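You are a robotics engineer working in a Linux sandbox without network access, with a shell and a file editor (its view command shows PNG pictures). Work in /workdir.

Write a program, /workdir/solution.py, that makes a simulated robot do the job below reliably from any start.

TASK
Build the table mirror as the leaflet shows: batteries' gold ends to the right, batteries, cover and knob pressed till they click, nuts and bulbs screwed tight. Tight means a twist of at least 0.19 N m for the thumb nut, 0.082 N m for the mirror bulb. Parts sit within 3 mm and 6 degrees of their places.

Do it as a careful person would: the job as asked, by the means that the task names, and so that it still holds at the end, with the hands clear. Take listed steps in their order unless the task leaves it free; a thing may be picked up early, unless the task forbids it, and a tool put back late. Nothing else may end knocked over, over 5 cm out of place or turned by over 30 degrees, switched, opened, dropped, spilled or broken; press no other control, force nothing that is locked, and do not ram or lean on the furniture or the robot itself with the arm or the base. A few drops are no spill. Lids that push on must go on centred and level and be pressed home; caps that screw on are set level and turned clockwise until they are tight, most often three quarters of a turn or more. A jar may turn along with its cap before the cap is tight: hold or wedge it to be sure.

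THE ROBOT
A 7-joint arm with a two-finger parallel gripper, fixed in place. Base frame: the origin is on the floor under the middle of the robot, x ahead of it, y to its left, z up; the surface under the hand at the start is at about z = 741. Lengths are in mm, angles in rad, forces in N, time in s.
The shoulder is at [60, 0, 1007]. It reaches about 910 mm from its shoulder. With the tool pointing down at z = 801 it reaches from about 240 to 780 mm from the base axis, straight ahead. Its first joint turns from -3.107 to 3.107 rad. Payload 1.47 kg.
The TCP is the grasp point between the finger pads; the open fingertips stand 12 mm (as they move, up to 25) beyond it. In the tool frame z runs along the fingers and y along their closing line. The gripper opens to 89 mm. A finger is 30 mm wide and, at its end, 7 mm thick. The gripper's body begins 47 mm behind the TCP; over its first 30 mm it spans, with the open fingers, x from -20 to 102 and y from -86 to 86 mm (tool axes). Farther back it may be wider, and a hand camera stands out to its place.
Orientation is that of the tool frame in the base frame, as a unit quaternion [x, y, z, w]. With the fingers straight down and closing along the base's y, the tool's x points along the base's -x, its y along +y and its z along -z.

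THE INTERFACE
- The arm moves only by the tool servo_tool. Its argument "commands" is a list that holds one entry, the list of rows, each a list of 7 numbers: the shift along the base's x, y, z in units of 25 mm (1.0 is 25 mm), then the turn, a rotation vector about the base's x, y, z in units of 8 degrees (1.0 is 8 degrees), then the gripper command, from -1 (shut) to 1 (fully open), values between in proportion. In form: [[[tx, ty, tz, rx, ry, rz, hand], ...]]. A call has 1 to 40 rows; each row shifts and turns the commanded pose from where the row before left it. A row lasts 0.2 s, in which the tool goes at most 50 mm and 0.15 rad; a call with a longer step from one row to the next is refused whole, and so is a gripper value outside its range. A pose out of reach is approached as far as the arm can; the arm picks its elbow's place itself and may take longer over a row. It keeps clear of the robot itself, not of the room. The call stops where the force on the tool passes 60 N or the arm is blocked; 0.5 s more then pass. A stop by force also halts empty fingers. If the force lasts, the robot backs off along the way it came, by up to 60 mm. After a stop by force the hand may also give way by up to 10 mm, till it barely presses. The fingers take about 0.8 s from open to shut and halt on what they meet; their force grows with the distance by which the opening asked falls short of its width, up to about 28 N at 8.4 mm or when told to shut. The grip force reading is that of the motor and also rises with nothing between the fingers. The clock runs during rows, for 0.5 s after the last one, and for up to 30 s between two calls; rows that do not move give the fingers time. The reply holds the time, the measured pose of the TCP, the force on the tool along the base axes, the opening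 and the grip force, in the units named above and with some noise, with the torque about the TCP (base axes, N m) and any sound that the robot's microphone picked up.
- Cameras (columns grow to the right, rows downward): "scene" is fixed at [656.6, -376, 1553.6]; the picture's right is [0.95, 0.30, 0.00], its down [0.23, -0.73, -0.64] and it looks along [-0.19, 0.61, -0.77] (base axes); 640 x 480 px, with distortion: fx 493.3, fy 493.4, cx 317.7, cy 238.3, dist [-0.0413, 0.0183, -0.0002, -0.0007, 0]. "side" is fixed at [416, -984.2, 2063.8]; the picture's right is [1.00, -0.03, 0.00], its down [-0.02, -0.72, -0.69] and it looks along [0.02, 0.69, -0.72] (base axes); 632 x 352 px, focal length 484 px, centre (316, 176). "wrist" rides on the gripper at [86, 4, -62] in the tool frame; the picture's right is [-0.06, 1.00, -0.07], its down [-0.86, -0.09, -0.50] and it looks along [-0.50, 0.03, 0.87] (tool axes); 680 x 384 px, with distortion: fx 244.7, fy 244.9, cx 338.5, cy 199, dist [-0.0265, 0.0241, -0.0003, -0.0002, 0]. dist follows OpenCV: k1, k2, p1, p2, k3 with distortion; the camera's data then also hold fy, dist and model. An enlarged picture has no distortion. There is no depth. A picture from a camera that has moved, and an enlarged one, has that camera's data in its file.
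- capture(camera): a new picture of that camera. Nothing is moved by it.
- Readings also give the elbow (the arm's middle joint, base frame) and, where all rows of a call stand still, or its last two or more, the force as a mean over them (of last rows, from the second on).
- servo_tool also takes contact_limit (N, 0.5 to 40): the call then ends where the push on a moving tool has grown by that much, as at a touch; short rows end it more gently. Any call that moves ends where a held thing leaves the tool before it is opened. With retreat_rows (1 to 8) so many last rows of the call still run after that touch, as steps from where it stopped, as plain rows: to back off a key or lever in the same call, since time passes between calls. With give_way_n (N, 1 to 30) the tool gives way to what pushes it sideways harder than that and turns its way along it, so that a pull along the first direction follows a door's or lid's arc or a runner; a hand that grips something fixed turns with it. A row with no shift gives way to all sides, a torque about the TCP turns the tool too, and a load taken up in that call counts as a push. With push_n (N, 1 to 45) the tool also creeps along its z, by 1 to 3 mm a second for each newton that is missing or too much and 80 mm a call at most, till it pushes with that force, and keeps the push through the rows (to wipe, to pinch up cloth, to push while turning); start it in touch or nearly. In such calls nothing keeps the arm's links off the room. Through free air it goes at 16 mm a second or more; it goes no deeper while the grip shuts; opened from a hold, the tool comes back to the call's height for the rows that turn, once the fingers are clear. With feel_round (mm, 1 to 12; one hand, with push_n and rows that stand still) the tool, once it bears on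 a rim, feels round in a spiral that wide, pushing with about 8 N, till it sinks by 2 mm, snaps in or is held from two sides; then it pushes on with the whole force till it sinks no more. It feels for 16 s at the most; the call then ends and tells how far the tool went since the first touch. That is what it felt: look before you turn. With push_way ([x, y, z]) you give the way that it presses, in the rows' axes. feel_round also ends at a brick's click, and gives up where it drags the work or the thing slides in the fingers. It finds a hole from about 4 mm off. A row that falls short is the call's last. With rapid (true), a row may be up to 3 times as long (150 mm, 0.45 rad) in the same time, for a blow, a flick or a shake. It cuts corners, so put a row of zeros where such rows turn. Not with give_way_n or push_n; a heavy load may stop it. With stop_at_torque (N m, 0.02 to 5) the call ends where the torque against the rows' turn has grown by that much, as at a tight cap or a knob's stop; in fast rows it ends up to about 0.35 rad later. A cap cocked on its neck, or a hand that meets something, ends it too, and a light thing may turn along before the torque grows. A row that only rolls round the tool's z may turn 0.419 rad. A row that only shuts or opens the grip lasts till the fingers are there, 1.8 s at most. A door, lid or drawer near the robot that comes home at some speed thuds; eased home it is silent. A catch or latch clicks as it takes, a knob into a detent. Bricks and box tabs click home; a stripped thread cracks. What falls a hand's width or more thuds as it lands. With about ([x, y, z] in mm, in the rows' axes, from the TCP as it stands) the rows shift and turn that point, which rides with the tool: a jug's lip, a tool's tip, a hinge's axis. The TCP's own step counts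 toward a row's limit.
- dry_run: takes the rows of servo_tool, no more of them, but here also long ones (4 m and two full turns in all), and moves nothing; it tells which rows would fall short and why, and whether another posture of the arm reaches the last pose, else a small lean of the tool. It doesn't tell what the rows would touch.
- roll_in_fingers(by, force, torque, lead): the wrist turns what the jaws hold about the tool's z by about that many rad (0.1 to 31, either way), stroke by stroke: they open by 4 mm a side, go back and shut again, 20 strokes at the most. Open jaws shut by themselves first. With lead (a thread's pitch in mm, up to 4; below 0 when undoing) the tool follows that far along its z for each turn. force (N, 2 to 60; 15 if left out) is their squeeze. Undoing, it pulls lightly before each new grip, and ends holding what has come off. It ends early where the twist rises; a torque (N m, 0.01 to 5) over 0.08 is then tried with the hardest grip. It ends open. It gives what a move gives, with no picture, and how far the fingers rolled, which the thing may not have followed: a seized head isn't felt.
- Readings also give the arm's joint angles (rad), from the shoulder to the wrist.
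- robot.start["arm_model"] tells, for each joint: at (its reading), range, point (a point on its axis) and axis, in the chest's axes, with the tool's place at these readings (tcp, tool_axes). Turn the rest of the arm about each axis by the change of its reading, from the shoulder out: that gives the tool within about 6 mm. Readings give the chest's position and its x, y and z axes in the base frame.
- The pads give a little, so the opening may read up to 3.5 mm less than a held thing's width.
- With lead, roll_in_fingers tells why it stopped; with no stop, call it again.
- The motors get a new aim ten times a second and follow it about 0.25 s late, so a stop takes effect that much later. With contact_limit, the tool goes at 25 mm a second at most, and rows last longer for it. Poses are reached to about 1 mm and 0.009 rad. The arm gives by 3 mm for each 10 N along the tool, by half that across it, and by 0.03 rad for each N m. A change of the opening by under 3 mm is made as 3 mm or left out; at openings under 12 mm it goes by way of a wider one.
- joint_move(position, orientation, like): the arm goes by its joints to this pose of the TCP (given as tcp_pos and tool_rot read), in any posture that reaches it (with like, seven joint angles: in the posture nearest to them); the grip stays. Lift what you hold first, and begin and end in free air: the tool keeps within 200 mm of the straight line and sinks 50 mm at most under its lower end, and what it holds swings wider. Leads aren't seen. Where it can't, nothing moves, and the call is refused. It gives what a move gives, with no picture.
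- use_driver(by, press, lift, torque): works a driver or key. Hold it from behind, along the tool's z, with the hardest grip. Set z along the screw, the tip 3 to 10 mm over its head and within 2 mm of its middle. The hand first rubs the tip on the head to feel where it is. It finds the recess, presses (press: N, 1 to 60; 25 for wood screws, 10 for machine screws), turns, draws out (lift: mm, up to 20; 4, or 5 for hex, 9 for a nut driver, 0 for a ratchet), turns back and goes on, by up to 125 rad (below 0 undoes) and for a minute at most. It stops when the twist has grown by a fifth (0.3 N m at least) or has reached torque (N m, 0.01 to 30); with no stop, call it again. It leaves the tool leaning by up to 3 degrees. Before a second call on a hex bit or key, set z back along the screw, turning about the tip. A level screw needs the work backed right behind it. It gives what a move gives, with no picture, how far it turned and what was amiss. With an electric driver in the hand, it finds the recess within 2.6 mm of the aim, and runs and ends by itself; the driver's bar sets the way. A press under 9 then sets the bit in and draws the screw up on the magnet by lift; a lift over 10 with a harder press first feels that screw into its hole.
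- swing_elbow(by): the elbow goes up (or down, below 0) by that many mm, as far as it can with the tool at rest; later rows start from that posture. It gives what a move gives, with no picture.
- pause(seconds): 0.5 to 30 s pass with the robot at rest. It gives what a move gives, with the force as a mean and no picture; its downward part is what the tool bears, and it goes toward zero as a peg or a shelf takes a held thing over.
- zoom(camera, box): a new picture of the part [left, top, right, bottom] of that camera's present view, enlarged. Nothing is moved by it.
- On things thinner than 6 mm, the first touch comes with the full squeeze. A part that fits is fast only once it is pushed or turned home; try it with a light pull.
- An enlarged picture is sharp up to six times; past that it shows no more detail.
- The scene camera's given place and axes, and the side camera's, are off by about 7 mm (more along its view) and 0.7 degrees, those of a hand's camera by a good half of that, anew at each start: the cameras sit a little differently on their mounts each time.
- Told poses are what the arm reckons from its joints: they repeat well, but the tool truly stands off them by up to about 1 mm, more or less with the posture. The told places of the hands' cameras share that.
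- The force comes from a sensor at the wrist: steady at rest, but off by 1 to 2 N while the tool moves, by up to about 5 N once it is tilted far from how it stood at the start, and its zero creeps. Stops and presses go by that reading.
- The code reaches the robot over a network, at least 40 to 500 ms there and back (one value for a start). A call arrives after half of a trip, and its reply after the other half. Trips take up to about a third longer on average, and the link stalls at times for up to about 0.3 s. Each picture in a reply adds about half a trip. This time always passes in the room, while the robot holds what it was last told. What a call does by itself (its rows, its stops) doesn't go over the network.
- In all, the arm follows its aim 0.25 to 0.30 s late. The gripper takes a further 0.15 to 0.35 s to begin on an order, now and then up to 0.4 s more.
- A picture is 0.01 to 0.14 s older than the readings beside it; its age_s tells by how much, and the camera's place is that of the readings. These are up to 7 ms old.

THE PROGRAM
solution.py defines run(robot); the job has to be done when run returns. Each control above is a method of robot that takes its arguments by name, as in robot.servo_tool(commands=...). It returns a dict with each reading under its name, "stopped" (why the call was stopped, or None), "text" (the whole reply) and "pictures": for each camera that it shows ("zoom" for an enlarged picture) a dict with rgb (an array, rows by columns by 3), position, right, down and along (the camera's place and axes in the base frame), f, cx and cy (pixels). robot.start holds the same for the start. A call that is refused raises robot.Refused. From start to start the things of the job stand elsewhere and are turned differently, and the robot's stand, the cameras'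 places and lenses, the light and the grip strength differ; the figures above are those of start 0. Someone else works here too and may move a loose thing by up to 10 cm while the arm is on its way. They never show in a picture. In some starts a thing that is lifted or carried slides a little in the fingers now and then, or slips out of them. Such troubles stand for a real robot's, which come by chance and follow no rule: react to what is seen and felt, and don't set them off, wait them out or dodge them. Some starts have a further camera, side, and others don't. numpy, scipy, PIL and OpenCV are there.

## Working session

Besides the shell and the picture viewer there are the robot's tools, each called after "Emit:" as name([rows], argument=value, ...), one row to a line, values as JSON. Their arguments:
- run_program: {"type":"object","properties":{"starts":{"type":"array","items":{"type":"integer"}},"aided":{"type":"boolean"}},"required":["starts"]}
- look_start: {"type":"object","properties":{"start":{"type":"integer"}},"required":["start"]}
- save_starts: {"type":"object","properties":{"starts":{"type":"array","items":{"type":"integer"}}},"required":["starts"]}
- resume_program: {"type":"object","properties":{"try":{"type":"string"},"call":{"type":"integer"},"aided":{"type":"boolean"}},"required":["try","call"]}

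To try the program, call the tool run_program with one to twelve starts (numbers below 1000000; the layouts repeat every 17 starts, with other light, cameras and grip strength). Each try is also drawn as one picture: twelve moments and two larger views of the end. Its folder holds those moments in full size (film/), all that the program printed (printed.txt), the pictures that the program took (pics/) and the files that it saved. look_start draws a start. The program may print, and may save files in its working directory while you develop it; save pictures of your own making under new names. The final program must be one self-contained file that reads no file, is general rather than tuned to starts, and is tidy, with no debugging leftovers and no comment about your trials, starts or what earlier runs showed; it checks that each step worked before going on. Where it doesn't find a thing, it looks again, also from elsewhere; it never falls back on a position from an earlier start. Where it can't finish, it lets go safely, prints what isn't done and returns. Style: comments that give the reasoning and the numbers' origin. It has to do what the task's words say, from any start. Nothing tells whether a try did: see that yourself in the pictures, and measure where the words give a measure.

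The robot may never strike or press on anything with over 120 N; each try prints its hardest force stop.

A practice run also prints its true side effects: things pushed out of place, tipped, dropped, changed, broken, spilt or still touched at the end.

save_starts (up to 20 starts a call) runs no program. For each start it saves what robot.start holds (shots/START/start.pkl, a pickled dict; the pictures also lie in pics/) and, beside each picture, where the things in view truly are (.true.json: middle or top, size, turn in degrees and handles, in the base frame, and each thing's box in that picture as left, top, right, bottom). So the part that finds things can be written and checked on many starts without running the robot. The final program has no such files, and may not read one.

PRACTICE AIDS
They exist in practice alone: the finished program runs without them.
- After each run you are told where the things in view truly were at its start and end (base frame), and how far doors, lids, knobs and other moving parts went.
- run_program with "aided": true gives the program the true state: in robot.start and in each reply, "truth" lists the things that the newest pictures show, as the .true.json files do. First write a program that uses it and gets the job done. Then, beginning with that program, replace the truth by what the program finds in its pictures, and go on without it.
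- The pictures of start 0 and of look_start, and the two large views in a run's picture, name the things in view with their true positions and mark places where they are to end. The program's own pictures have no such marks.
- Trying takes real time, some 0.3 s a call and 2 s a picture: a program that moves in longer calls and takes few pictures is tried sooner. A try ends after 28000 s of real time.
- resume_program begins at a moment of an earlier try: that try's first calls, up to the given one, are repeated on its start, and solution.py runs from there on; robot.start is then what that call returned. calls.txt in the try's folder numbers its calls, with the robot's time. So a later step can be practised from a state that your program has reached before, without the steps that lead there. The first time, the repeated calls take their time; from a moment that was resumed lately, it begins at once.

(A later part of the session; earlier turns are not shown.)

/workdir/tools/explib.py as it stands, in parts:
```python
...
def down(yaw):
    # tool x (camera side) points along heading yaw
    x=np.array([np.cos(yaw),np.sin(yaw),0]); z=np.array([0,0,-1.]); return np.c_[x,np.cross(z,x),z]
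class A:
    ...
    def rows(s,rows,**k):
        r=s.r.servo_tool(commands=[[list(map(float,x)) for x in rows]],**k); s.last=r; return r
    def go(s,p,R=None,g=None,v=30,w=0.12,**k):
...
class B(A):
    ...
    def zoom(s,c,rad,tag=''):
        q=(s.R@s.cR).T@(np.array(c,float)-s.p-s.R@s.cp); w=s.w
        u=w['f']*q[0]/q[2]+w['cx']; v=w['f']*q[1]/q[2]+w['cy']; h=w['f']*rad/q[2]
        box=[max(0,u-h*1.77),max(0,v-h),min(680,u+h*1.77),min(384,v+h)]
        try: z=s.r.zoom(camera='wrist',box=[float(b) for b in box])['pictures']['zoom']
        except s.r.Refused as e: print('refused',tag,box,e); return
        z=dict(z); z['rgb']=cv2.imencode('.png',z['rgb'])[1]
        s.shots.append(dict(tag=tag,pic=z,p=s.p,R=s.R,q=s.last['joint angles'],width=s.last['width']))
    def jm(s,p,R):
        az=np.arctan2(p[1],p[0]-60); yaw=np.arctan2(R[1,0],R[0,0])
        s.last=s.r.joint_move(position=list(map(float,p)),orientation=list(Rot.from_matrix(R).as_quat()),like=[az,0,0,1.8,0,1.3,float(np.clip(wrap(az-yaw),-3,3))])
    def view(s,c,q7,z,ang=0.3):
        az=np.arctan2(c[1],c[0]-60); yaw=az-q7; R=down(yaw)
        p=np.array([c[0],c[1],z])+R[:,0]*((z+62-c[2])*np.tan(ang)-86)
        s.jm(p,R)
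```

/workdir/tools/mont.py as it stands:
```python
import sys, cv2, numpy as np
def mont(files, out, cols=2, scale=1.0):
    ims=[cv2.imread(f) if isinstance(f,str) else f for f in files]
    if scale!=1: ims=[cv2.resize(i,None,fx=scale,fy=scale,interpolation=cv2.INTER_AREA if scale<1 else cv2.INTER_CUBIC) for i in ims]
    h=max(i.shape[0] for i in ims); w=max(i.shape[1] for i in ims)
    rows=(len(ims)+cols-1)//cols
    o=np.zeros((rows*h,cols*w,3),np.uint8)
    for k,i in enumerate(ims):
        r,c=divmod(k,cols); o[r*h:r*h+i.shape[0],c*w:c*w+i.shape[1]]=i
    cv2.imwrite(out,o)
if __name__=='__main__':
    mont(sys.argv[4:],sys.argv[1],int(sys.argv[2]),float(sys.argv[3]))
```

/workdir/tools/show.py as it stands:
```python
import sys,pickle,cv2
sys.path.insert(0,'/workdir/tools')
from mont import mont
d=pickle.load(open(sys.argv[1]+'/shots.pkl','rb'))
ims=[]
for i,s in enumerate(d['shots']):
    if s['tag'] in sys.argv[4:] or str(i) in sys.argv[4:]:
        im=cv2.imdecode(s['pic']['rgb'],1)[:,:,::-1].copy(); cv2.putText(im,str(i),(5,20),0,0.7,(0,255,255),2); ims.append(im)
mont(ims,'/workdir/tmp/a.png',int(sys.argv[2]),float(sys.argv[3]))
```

View /workdir/tmp/b.png

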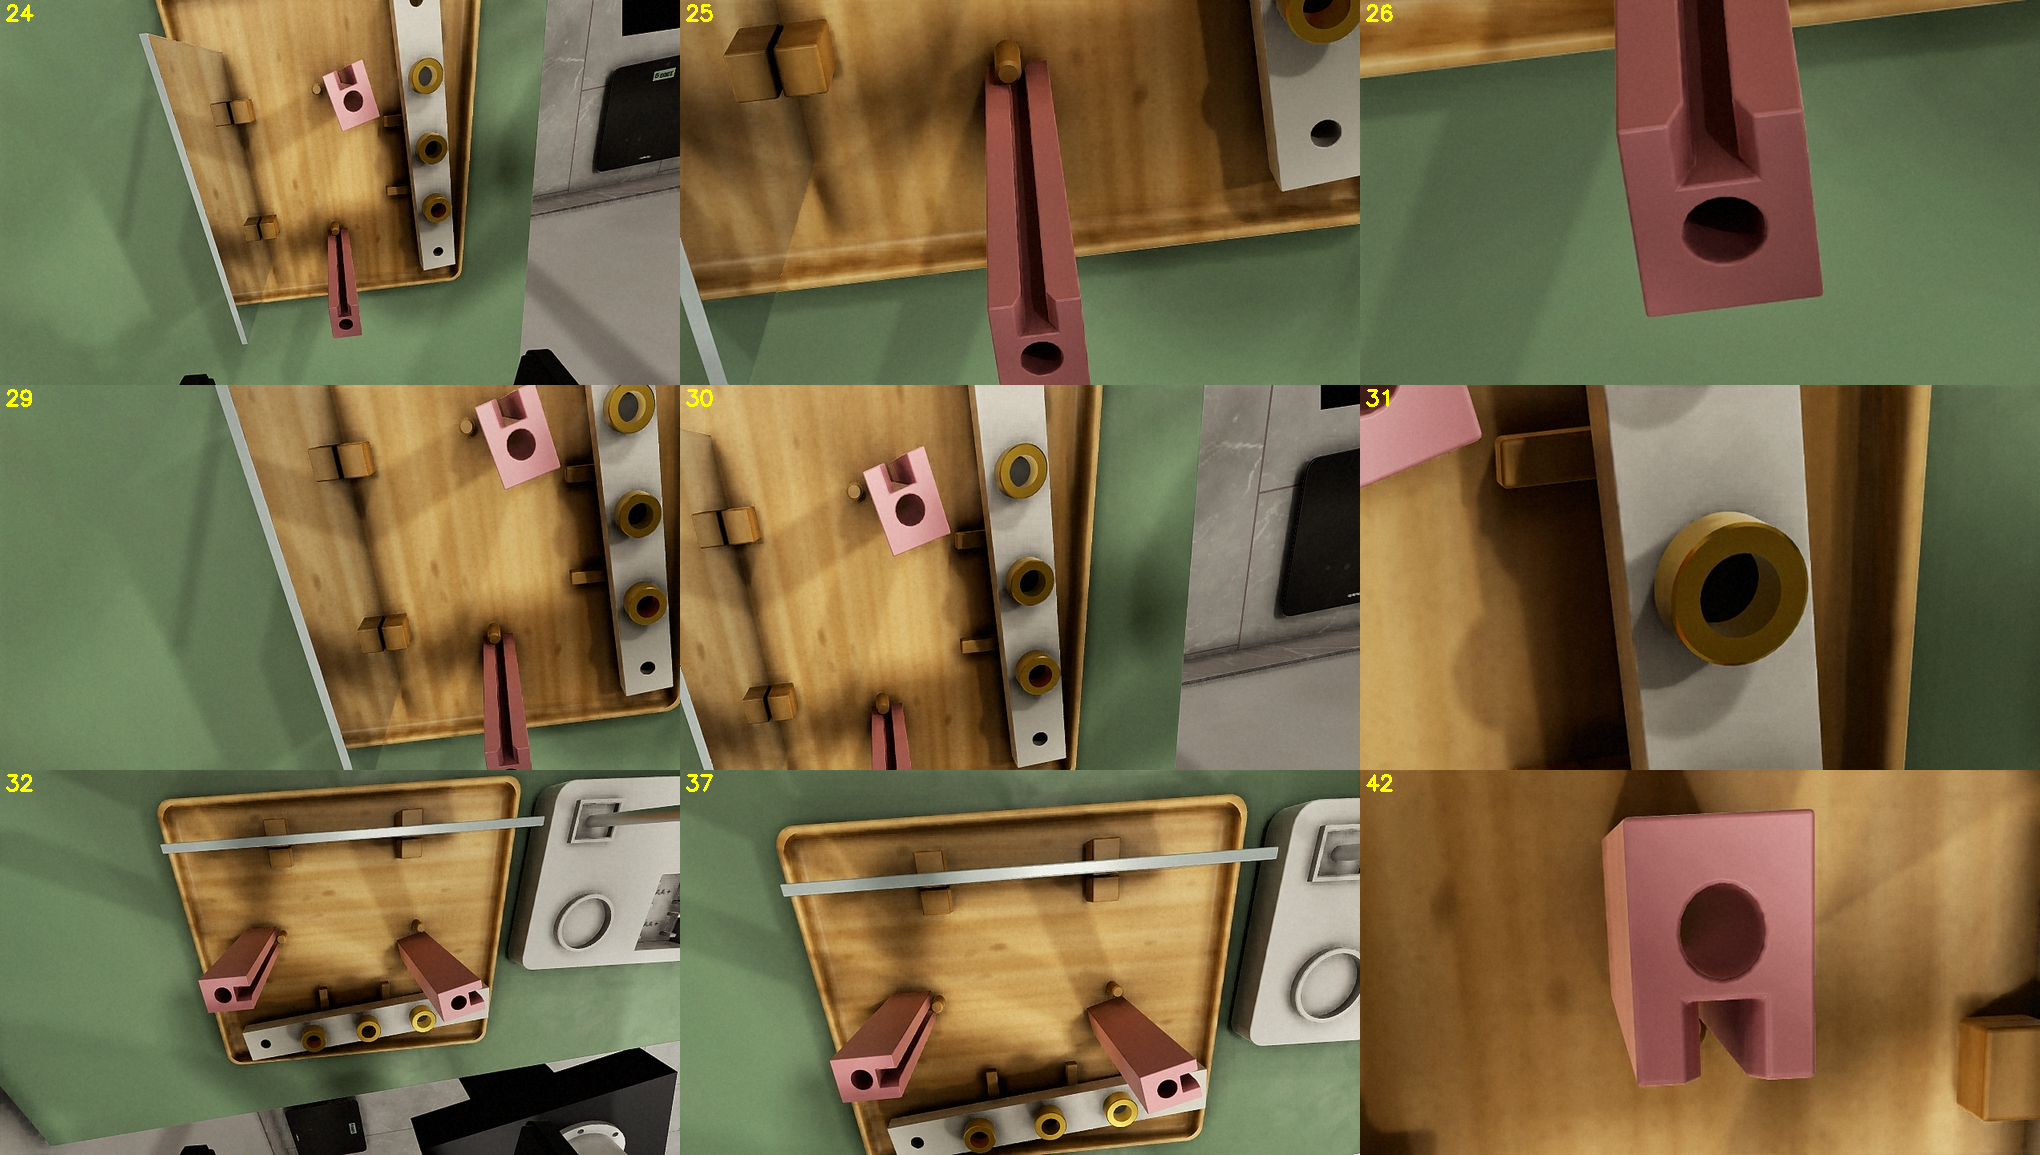

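View /workdir/tmp/a.png

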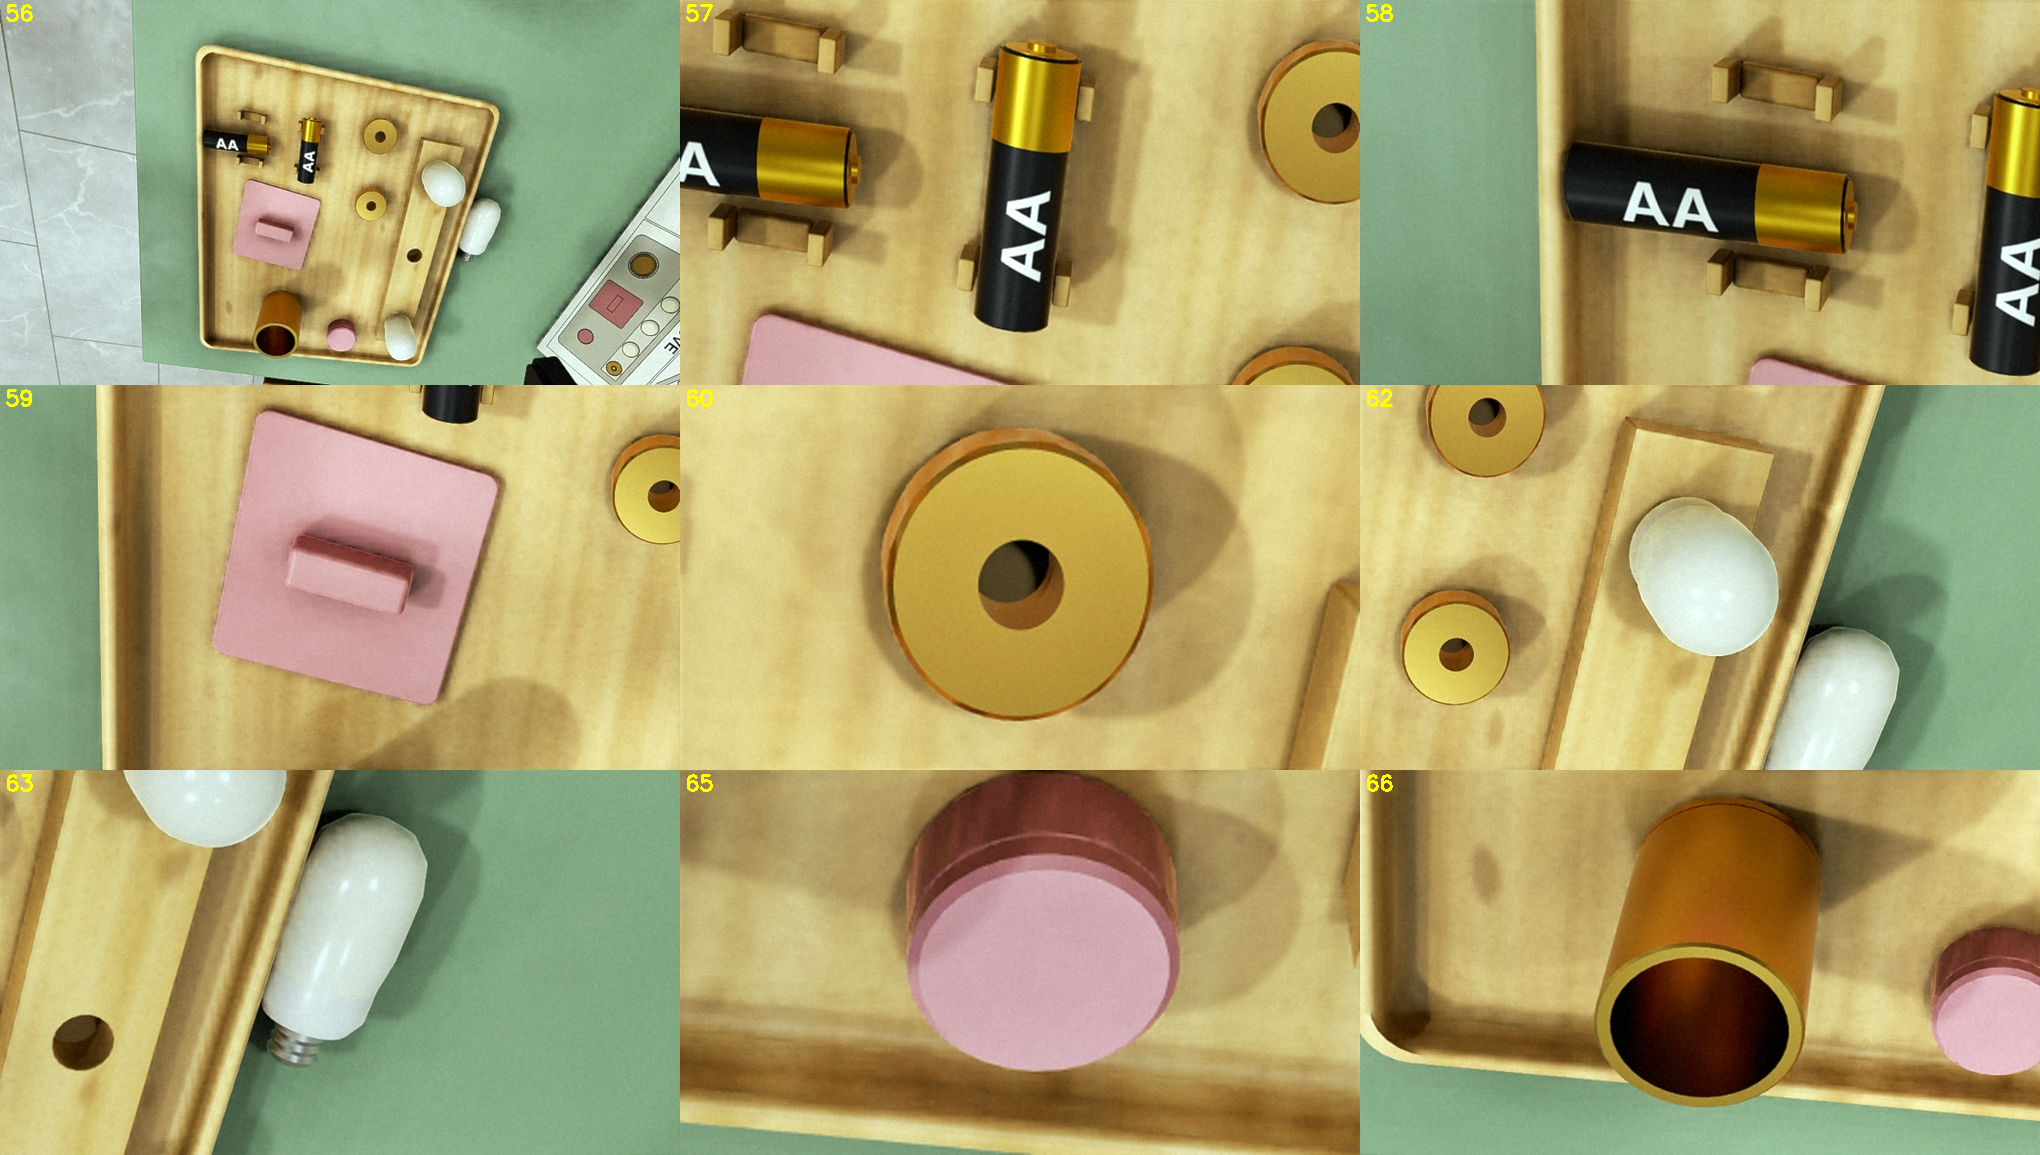

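```bash
cd /workdir
cat > tools/ba0.py <<'EOF'
import sys,pickle,cv2,numpy as np
from scipy.spatial.transform import Rotation as Rot
from scipy.optimize import least_squares
np.set_printoptions(precision=3,suppress=True,linewidth=160)
for st in (0,1,3,6):
    d=pickle.load(open(f'/workdir/runs/004_start{st}/shots.pkl','rb'))
    b=d['truth'][0]; s=b['size'][0]/260; Rb=Rot.from_euler('z',b['yaw'],degrees=True).as_matrix(); ob=np.array(b['centre'][:2]+[b['foot_top_z'][0]])
    P0=np.array([ob+Rb@np.array([42,-26+k*14,28])*s for k in (-1,1)])
    obs=[]; rel=[]
    for sh in d['shots']:
        p=sh['pic']; R=np.c_[p['right'],p['down'],p['along']]
        rel.append(np.r_[sh['R'].T@(p['position']-sh['p']),Rot.from_matrix(sh['R'].T@R).as_rotvec()*1000, R.T@(sh['p']-p['position'])])
    print('cam in tool',np.mean(rel,0),np.std(rel,0))
    for sh in d['shots'][:24]:
        p=sh['pic']; im=cv2.imdecode(p['rgb'],1).astype(float); R=np.c_[p['right'],p['down'],p['along']]
        m=((im[...,0]>2.2*im[...,1])&(im[...,0]>50)).astype(np.uint8)
        n,l,stt,c=cv2.connectedComponentsWithStats(m)
        for k in range(2):
            q=R.T@(P0[k]-p['position']); uv=p['f']*q[:2]/q[2]+[p['cx'],p['cy']]
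            if n<2: continue
            i=1+np.argmin(np.linalg.norm(c[1:]-uv,axis=1))
            if np.linalg.norm(c[i]-uv)*q[2]/p['f']<12 and stt[i,0]>0 and stt[i,1]>0 and stt[i,0]+stt[i,2]<680 and stt[i,1]+stt[i,3]<385: obs.append((k,R,p['position'],(c[i]-[p['cx'],p['cy']])/p['f'],p['f']))
    def res(x):
        o=[]
        for k,R,t,uv,f in obs:
            q=Rot.from_rotvec(x[9:12]/1000).as_matrix().T@(R.T@(x[3*k:3*k+3]-t)-x[6:9]); o+=list((q[:2]/q[2]-uv-x[12:14]/f)*q[2])
        return np.r_[o,x[6:9]/4*0.1,x[9:12]/7*0.1]
    r=least_squares(res,np.r_[P0.ravel(),np.zeros(8)])
    print(st,s,len(obs),'rms',np.std(r.fun[:-6]),'cal',r.x[6:]); print(((r.x[:6].reshape(2,3)-ob)@Rb/s).ravel())
EOF
python3 tools/ba0.py; python3 tools/mont.py tmp/a.png 3 0.8 runs/003_start0/pics/0{11,16,19,21,23,25}_wrist.png
```

```text
cam in tool [  84.836    3.528  -61.412 -457.686 -368.241 1606.039   -3.138   43.218   95.413] [0.123 0.252 0.267 1.516 1.234 1.54  0.229 0.228 0.208]
0 0.9461538461538461 12 rms 0.07536576796577506 cal [-1.041  2.247  1.128  7.078 -0.904  1.528  1.299 -0.629]
[ 41.857 -38.364  27.309  41.681 -10.728  27.118]
cam in tool [  87.969   -3.109  -64.124 -387.147 -491.097 1543.255    9.893   40.55   100.589] [0.303 0.598 0.253 1.873 1.082 1.761 0.572 0.363 0.237]
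1 1.0807692307692307 16 rms 0.10665420049414712 cal [ 5.11   3.568  1.768 -7.139 -2.495 -3.277  0.626  0.239]
[ 41.738 -39.412  35.28   41.974 -11.434  35.52 ]
cam in tool [  86.713   -5.566  -63.09  -444.959 -350.2   1580.29     3.785   45.164   97.345] [0.163 0.162 0.182 1.07  0.902 1.447 0.183 0.169 0.161]
3 1.0346153846153847 19 rms 0.12147546588740385 cal [-1.96   8.914  4.692  2.582  1.884  0.388  0.446  0.354]
[ 37.573 -34.595  64.975  37.465  -9.484  64.991]
cam in tool [  86.941   -1.653  -62.394 -496.778 -476.148 1541.41     2.163   34.549  101.271] [0.422 0.437 0.122 1.893 2.134 1.245 0.49  0.408 0.264]
6 1.0538461538461539 18 rms 0.10298178758380058 cal [2.034 4.833 3.184 8.28  2.166 1.882 0.39  0.209]
[ 38.012 -35.753  56.839  38.194 -10.206  56.469]
```

View /workdir/tmp/a.png

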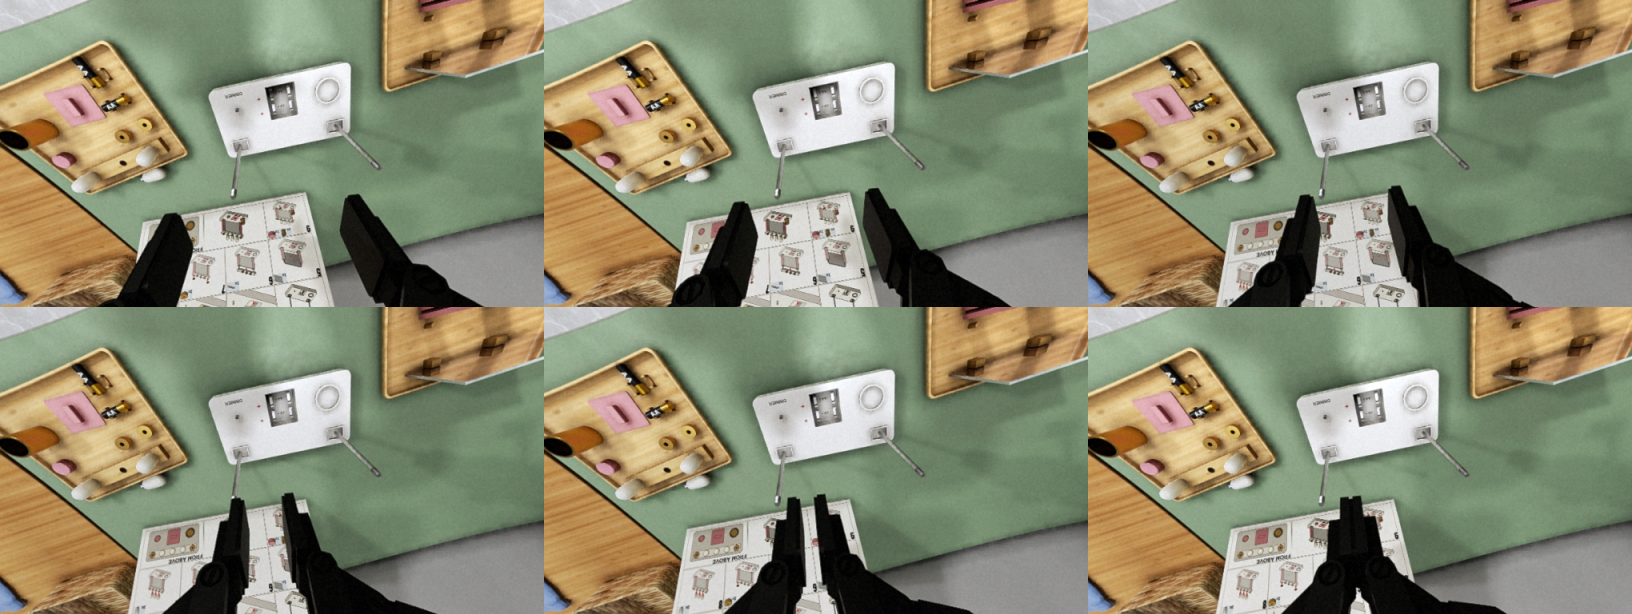

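```bash
cd /workdir; cat tools/explib.py > solution.py; cat >> solution.py <<'EOF'
def run(robot):
    a=B(robot); t0=time.time(); log=open('log.txt','w')
    T=robot.start['truth']
    get=lambda n:[t for t in T if t['name'].endswith(n)]
    b=get('base')[0]; z0=b['foot_top_z'][0]; s=b['size'][0]/260
    Rb=Rot.from_euler('z',b['yaw'],degrees=True).as_matrix(); ob=np.array(b['centre'][:2]+[z0])
    L=lambda *v: ob+Rb@np.array(v)*s
    def still(): a.rows([[0]*6+[a.g]])
    def shots():
        still()
        a.zoom(L(0,0,30),150,'base'); a.zoom(L(20,-26,28),50,'well'); a.zoom(L(-100,44,185),22,'tip'); a.zoom(L(100,44,185),22,'tip')
    for q7,h,ang in ((-2.4,420,0.2),(-2.4,265,0.5),(-0.8,265,0.2),(0.8,420,0.1),(0.8,265,0.5),(2.4,265,0.2),(2.4,420,0.3)):
        a.view(L(0,0,30),q7,z0+h,ang); shots()
    az=np.arctan2(ob[1],ob[0]-60)
    for q7,tilt in ((2.4,0.5),(1.5,0.5),(1.5,-0.45),(-1.5,-0.45),(-1.5,0.5)):
        R=down(az-q7)@Rot.from_euler('y',-tilt).as_matrix()
        d=R@np.array([-np.sin(0.35),0,np.cos(0.35)]); cam=L(0,0,30)-d*(330/-d[2]); p=cam-R@a.cp
        try: a.jm(p,R); shots()
        except robot.Refused as e: print(e,file=log)
    a.view(L(0,0,30),-2.4,z0+300,0.5)
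    # fingers
    for g in (1,0.5,0,-0.4,-0.7,-1):
        a.g=g; still(); still()
        w=a.last['width']
        a.zoom(a.p+a.R@[0,0,5],45,'fingers')
        for k in (-1,1): a.zoom(a.p+a.R@[0,k*w/2,15],20,'finger')
    # touch
    yaw=np.radians(b['yaw'])-np.pi/2-0.3
    a.jm(L(-52,-45,0)+[0,0,300],down(yaw)); touch=[]
    for g in (-1,-0.4):
        a.go(L(-52,-45,28)+[0,0,35],g=g); still()
        a.zoom(L(0,-26,28),45,'low'); a.zoom(a.p+a.R@[0,0,5],45,'fingers')
        r=a.rows([[0,0,-1/25,0,0,0,g]]*15,contact_limit=3); print(r['text'],r['stopped'],file=log)
        for i in range(4):
            r=a.rows([[0,0,-0.7/25,0,0,0,g],[0]*6+[g],[0]*6+[g]]); print(r['tcp_pos'],r['mean force'],file=log); touch.append((g,r['tcp_pos'],r['mean force']))
        a.go(a.p+[0,0,20])
    a.go(a.p+[0,0,260],g=1)
    sc=robot.start['pictures']['scene']; ext=[]
    p=np.array([60+380*np.cos(az-0.5),380*np.sin(az-0.5),1130]); ray=p-sc['position']; ray/=np.linalg.norm(ray)
    z=np.array([0,0,-1.]); z-=ray*(z@ray); z/=np.linalg.norm(z)
    for x in (-ray,np.cross(ray,z)):
        try: a.jm(p,np.c_[x,np.cross(z,x),z])
        except robot.Refused as e: print(e,file=log); continue
        for g in (1,-0.3):
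            a.g=g; still()
            q=np.c_[sc['right'],sc['down'],sc['along']].T@(p-70*z-sc['position']); u,v=sc['f']*q[:2]/q[2]+[sc['cx'],sc['cy']]; h=sc['f']*110/q[2]
            try: ext.append(dict(pic=dict(robot.zoom(camera='scene',box=[max(0,u-h*1.33),max(0,v-h),min(640,u+h*1.33),min(480,v+h)])['pictures']['zoom']),p=a.p,R=a.R,width=a.last['width']))
            except robot.Refused as e: print(e,file=log)
    pickle.dump(dict(shots=a.shots,truth=T,touch=touch,ext=ext),open('shots.pkl','wb'))
EOF
```

```text
(no output)
```

Emit:
run_program(starts=[0,1,6], aided=true)

```text
start 0: the program ran to its end; ended at 93 s after 131 calls; force stops 0; side effects: none; picture: runs/005_start0/film.png
truly, at the start (base frame, mm): table mirror base middle [430.0, 304.0, 832.0], turned -53.0 degrees; grooved pillar middle [130.0, 511.0, 807.0], turned -56.0 degrees; grooved pillar middle [181.0, 430.0, 807.0], turned -34.0 degrees; mirror pane middle [206.0, 534.0, 804.0], turned 133.0 degrees; light bar middle [109.0, 436.0, 767.0], turned 125.0 degrees; brush cup middle [643.0, -75.0, 772.0], turned 48.0 degrees; battery middle [539.0, 30.0, 756.0], turned 138.0 degrees; battery middle [506.0, -11.0, 752.0], turned 51.0 degrees; battery cover middle [576.0, -31.0, 752.0], turned -140.0 degrees; thumb nut middle [558.0, 81.0, 752.0], turned 104.0 degrees; thumb nut middle [600.0, 47.0, 752.0], turned -142.0 degrees; mirror bulb middle [605.0, 103.0, 778.0], turned 74.0 degrees; mirror bulb middle [671.0, 112.0, 754.0], turned -132.0 degrees; mirror bulb middle [710.0, 9.0, 778.0], turned 150.0 degrees; dimmer knob middle [697.0, -45.0, 754.0], turned 176.0 degrees; table mirror leaflet middle [788.0, 339.0, 874.0], turned -54.0 degrees
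truly, at the end (base frame, mm): table mirror base middle [430.0, 304.0, 832.0], turned -53.0 degrees; grooved pillar middle [130.0, 511.0, 807.0], turned -56.0 degrees; grooved pillar middle [181.0, 430.0, 807.0], turned -34.0 degrees; mirror pane middle [206.0, 534.0, 804.0], turned 133.0 degrees; light bar middle [109.0, 436.0, 767.0], turned 125.0 degrees; brush cup middle [643.0, -75.0, 772.0], turned 48.0 degrees; battery middle [539.0, 30.0, 756.0], turned 138.0 degrees; battery middle [506.0, -11.0, 752.0], turned 51.0 degrees; battery cover middle [576.0, -31.0, 752.0], turned -140.0 degrees; thumb nut middle [558.0, 81.0, 752.0], turned 104.0 degrees; thumb nut middle [600.0, 47.0, 752.0], turned -142.0 degrees; mirror bulb middle [605.0, 103.0, 778.0], turned 74.0 degrees; mirror bulb middle [671.0, 112.0, 754.0], turned -132.0 degrees; mirror bulb middle [710.0, 9.0, 778.0], turned 150.0 degrees; dimmer knob middle [697.0, -45.0, 754.0], turned 176.0 degrees; bulb and battery tray middle [610.0, 3.0, 750.0], turned -42.0 degrees

start 1: the program ran to its end; ended at 110 s after 125 calls; force stops 0; side effects: none; picture: runs/005_start1/film.png
truly, at the start (base frame, mm): table mirror base middle [447.0, 401.0, 845.0], turned -40.0 degrees; grooved pillar middle [89.0, 646.0, 817.0], turned -54.0 degrees; grooved pillar middle [236.0, 575.0, 817.0], turned -57.0 degrees; mirror pane middle [206.0, 666.0, 814.0], turned 143.0 degrees; light bar middle [104.0, 549.0, 771.0], turned 133.0 degrees; brush cup middle [741.0, 73.0, 777.0], turned -11.0 degrees; battery middle [619.0, 307.0, 755.0], turned -126.0 degrees; battery middle [578.0, 162.0, 755.0], turned -96.0 degrees; battery cover middle [645.0, 146.0, 755.0], turned -87.0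 degrees; thumb nut middle [751.0, 207.0, 755.0], turned -66.0 degrees; thumb nut middle [690.0, 220.0, 755.0], turned -180.0 degrees; mirror bulb middle [659.0, 303.0, 784.0], turned 90.0 degrees; mirror bulb middle [730.0, 262.0, 784.0], turned -144.0 degrees; mirror bulb middle [809.0, 167.0, 762.0], turned -52.0 degrees; dimmer knob middle [617.0, 234.0, 756.0], turned -47.0 degrees; bulb and battery tray middle [689.0, 192.0, 752.0], turned -30.0 degrees
truly, at the end (base frame, mm): table mirror base middle [447.0, 401.0, 845.0], turned -40.0 degrees; grooved pillar middle [89.0, 646.0, 817.0], turned -54.0 degrees; grooved pillar middle [236.0, 575.0, 817.0], turned -57.0 degrees; mirror pane middle [206.0, 666.0, 814.0], turned 143.0 degrees; light bar middle [104.0, 549.0, 771.0], turned 133.0 degrees; brush cup middle [741.0, 73.0, 777.0], turned -11.0 degrees; battery middle [619.0, 307.0, 755.0], turned -126.0 degrees; battery middle [578.0, 162.0, 755.0], turned -96.0 degrees; battery cover middle [645.0, 146.0, 755.0], turned -87.0 degrees; thumb nut middle [751.0, 207.0, 755.0], turned -66.0 degrees; thumb nut middle [690.0, 220.0, 755.0], turned -180.0 degrees; mirror bulb middle [659.0, 303.0, 784.0], turned 90.0 degrees; mirror bulb middle [730.0, 262.0, 784.0], turned -144.0 degrees; mirror bulb middle [809.0, 167.0, 762.0], turned -52.0 degrees; dimmer knob middle [617.0, 234.0, 756.0], turned -47.0 degrees
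refused tip [np.float64(139.50926770950616), 0, np.float64(337.0693980420265), np.float64(-31.70492592476395)] -31.70492592476395 is not a number from 0 to 384
refused tip [np.float64(349.6846691265937), 0, np.float64(434.93006953690474), np.float64(-17.986414887950115)] -17.986414887950115 is not a number from 0 to 384
refused tip [np.float64(222.9741460830362), 0, np.float64(339.3517465472205), np.float64(-19.143436559551787)] -19.143436559551787 is not a number from 0 to 384
refused tip [np.float64(341.3796190021697), 0, np.float64(463.4933169985679), np.float64(-37.78596619368395)] -37.78596619368395 is not a number from 0 to 384

start 6: the program ran to its end; ended at 147 s after 135 calls; force stops 0; side effects: none; picture: runs/005_start6/film.png
truly, at the start (base frame, mm): table mirror base middle [417.0, 290.0, 838.0], turned -43.0 degrees; grooved pillar middle [116.0, 506.0, 810.0], turned -35.0 degrees; grooved pillar middle [168.0, 412.0, 810.0], turned -55.0 degrees; mirror pane middle [195.0, 522.0, 807.0], turned 137.0 degrees; light bar middle [90.0, 401.0, 765.0], turned -50.0 degrees; brush cup middle [666.0, -34.0, 771.0], turned -60.0 degrees; battery middle [534.0, 141.0, 749.0], turned 47.0 degrees; battery middle [539.0, 72.0, 749.0], turned 68.0 degrees; battery cover middle [604.0, 32.0, 749.0], turned 149.0 degrees; thumb nut middle [581.0, 123.0, 749.0], turned 148.0 degrees; thumb nut middle [659.0, 128.0, 749.0], turned -68.0 degrees; mirror bulb middle [608.0, 220.0, 774.0], turned 137.0 degrees; mirror bulb middle [711.0, 84.0, 756.0], turned 48.0 degrees; mirror bulb middle [792.0, 138.0, 750.0], turned -141.0 degrees; dimmer knob middle [723.0, 11.0, 751.0], turned 87.0 degrees; bulb and battery tray middle [650.0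, 77.0, 747.0], turned -43.0 degrees
truly, at the end (base frame, mm): table mirror base middle [417.0, 290.0, 838.0], turned -43.0 degrees; grooved pillar middle [116.0, 506.0, 810.0], turned -35.0 degrees; grooved pillar middle [168.0, 412.0, 810.0], turned -55.0 degrees; mirror pane middle [195.0, 522.0, 807.0], turned 137.0 degrees; light bar middle [90.0, 401.0, 765.0], turned -50.0 degrees; brush cup middle [666.0, -34.0, 771.0], turned -60.0 degrees; battery middle [534.0, 141.0, 749.0], turned 47.0 degrees; battery middle [539.0, 72.0, 749.0], turned 68.0 degrees; battery cover middle [604.0, 32.0, 749.0], turned 149.0 degrees; thumb nut middle [581.0, 123.0, 749.0], turned 148.0 degrees; thumb nut middle [659.0, 128.0, 749.0], turned -68.0 degrees; mirror bulb middle [608.0, 220.0, 774.0], turned 137.0 degrees; mirror bulb middle [711.0, 84.0, 756.0], turned 48.0 degrees; mirror bulb middle [792.0, 138.0, 750.0], turned -141.0 degrees; dimmer knob middle [723.0, 11.0, 751.0], turned 87.0 degrees
refused tip [np.float64(79.34835856415481), 0, np.float64(293.5009403484975), np.float64(-45.909969429979995)] -45.909969429979995 is not a number from 0 to 384
refused tip [np.float64(319.83990488725715), 0, np.float64(412.26283994584605), np.float64(-44.316162061557186)] -44.316162061557186 is not a number from 0 to 384
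refused tip [np.float64(179.09422511214296), 0, np.float64(307.6180932669068), np.float64(-34.05420375198941)] -34.05420375198941 is not a number from 0 to 384
refused tip [np.float64(304.8105806734108), 0, np.float64(434.94214550636065), np.float64(-58.78195312802023)] -58.78195312802023 is not a number from 0 to 384
```

```bash
cd /workdir; cat runs/005_start0/log.txt | grep -v -e chest -e elbow -e "joint angles"; cat > tools/ext.py <<'EOF'
import pickle,cv2,numpy as np,sys
sys.path.insert(0,'tools')
from mont import mont
d=pickle.load(open('runs/005_start6/shots.pkl','rb')); ims=[]
for i,e in enumerate(d['ext']):
    p=e['pic']; Rc=np.c_[p['right'],p['down'],p['along']]
    ax=1 if i<2 else 0
    a,b=np.meshgrid(np.arange(-120,120,0.4),np.arange(-190,40,0.4))
    P=e['p']+a[...,None]*e['R'][:,ax]+b[...,None]*e['R'][:,2]
    q=(P-p['position'])@Rc; uv=(p['f']*q[...,:2]/q[...,2:]+[p['cx'],p['cy']]).astype(np.float32)
    im=cv2.remap(p['rgb'],uv,None,cv2.INTER_CUBIC)[:,:,::-1]; im=(255*(im/255.)**0.6).astype(np.uint8).copy()
    for k in range(-120,120,20): cv2.line(im,(int((k+120)/0.4),0),(int((k+120)/0.4),600),(0,200,200),1); cv2.putText(im,str(k),(int((k+120)/0.4),12),0,0.4,(0,0,255))
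    for k in range(-180,40,20): cv2.line(im,(0,int((k+190)/0.4)),(600,int((k+190)/0.4)),(0,200,200),1); cv2.putText(im,str(k),(0,int((k+190)/0.4)),0,0.4,(0,0,255))
    ims.append(im)
mont([ims[0],ims[1],ims[3]],'tmp/a.png',3)
EOF
python3 tools/ext.py; cp tmp/a.png tmp/b.png; python3 tools/show.py runs/005_start0 3 1 54 55 56 60 61 69;python3 -c "
import cv2,numpy as np
im=cv2.imread('/workdir/tmp/a.png'); cv2.imwrite('/workdir/tmp/a.png',(255*(im/255.)**0.55).astype(np.uint8))"
```

```text
t: 67.6
tcp_pos: [366.4, 318.1, 794.8]
tool_rot: [-0.172, 0.985, -0.002, 0.0]
ft_force: [0.3, -0.4, 0.3]
ft_torque: [0.07, 0.03, 0.0]
width: 0.0
gripper_force: 21.8
joints allow a turn about the tool's z of: [6.283, -0.349]
stopped in row 9: the force on the tool changed by as much as was asked; the commanded pose now lies on the row's line, as far along as the tool got stopped in row 9: the force on the tool changed by as much as was asked; the commanded pose now lies on the row's line, as far along as the tool got
[366.5, 318.1, 794.7] [-0.39, -1.03, 2.77]
[366.4, 318.1, 794.7] [-0.34, -0.94, 3.04]
[366.4, 318.1, 794.7] [-1.12, -1.75, 5.42]
[366.4, 318.1, 794.7] [-1.88, -2.51, 7.6]
t: 77.1
tcp_pos: [367.1, 318.1, 802.0]
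tool_rot: [-0.172, 0.985, -0.002, -0.001]
ft_force: [-0.1, -0.3, 0.8]
ft_torque: [0.02, -0.02, 0.0]
width: 26.9
gripper_force: 0.1
joints allow a turn about the tool's z of: [6.283, -0.349]
stopped in row 3: the force on the tool changed by as much as was asked; the commanded pose now lies on the row's line, as far along as the tool got stopped in row 3: the force on the tool changed by as much as was asked; the commanded pose now lies on the row's line, as far along as the tool got
[367.1, 318.2, 802.0] [-0.44, -0.75, 2.47]
[367.1, 318.2, 802.0] [-0.19, -0.48, 2.77]
[367.0, 318.5, 801.8] [-1.09, -0.85, 4.66]
[367.0, 318.6, 801.7] [-1.79, -0.59, 6.3]
it found no way there; nothing moved
```

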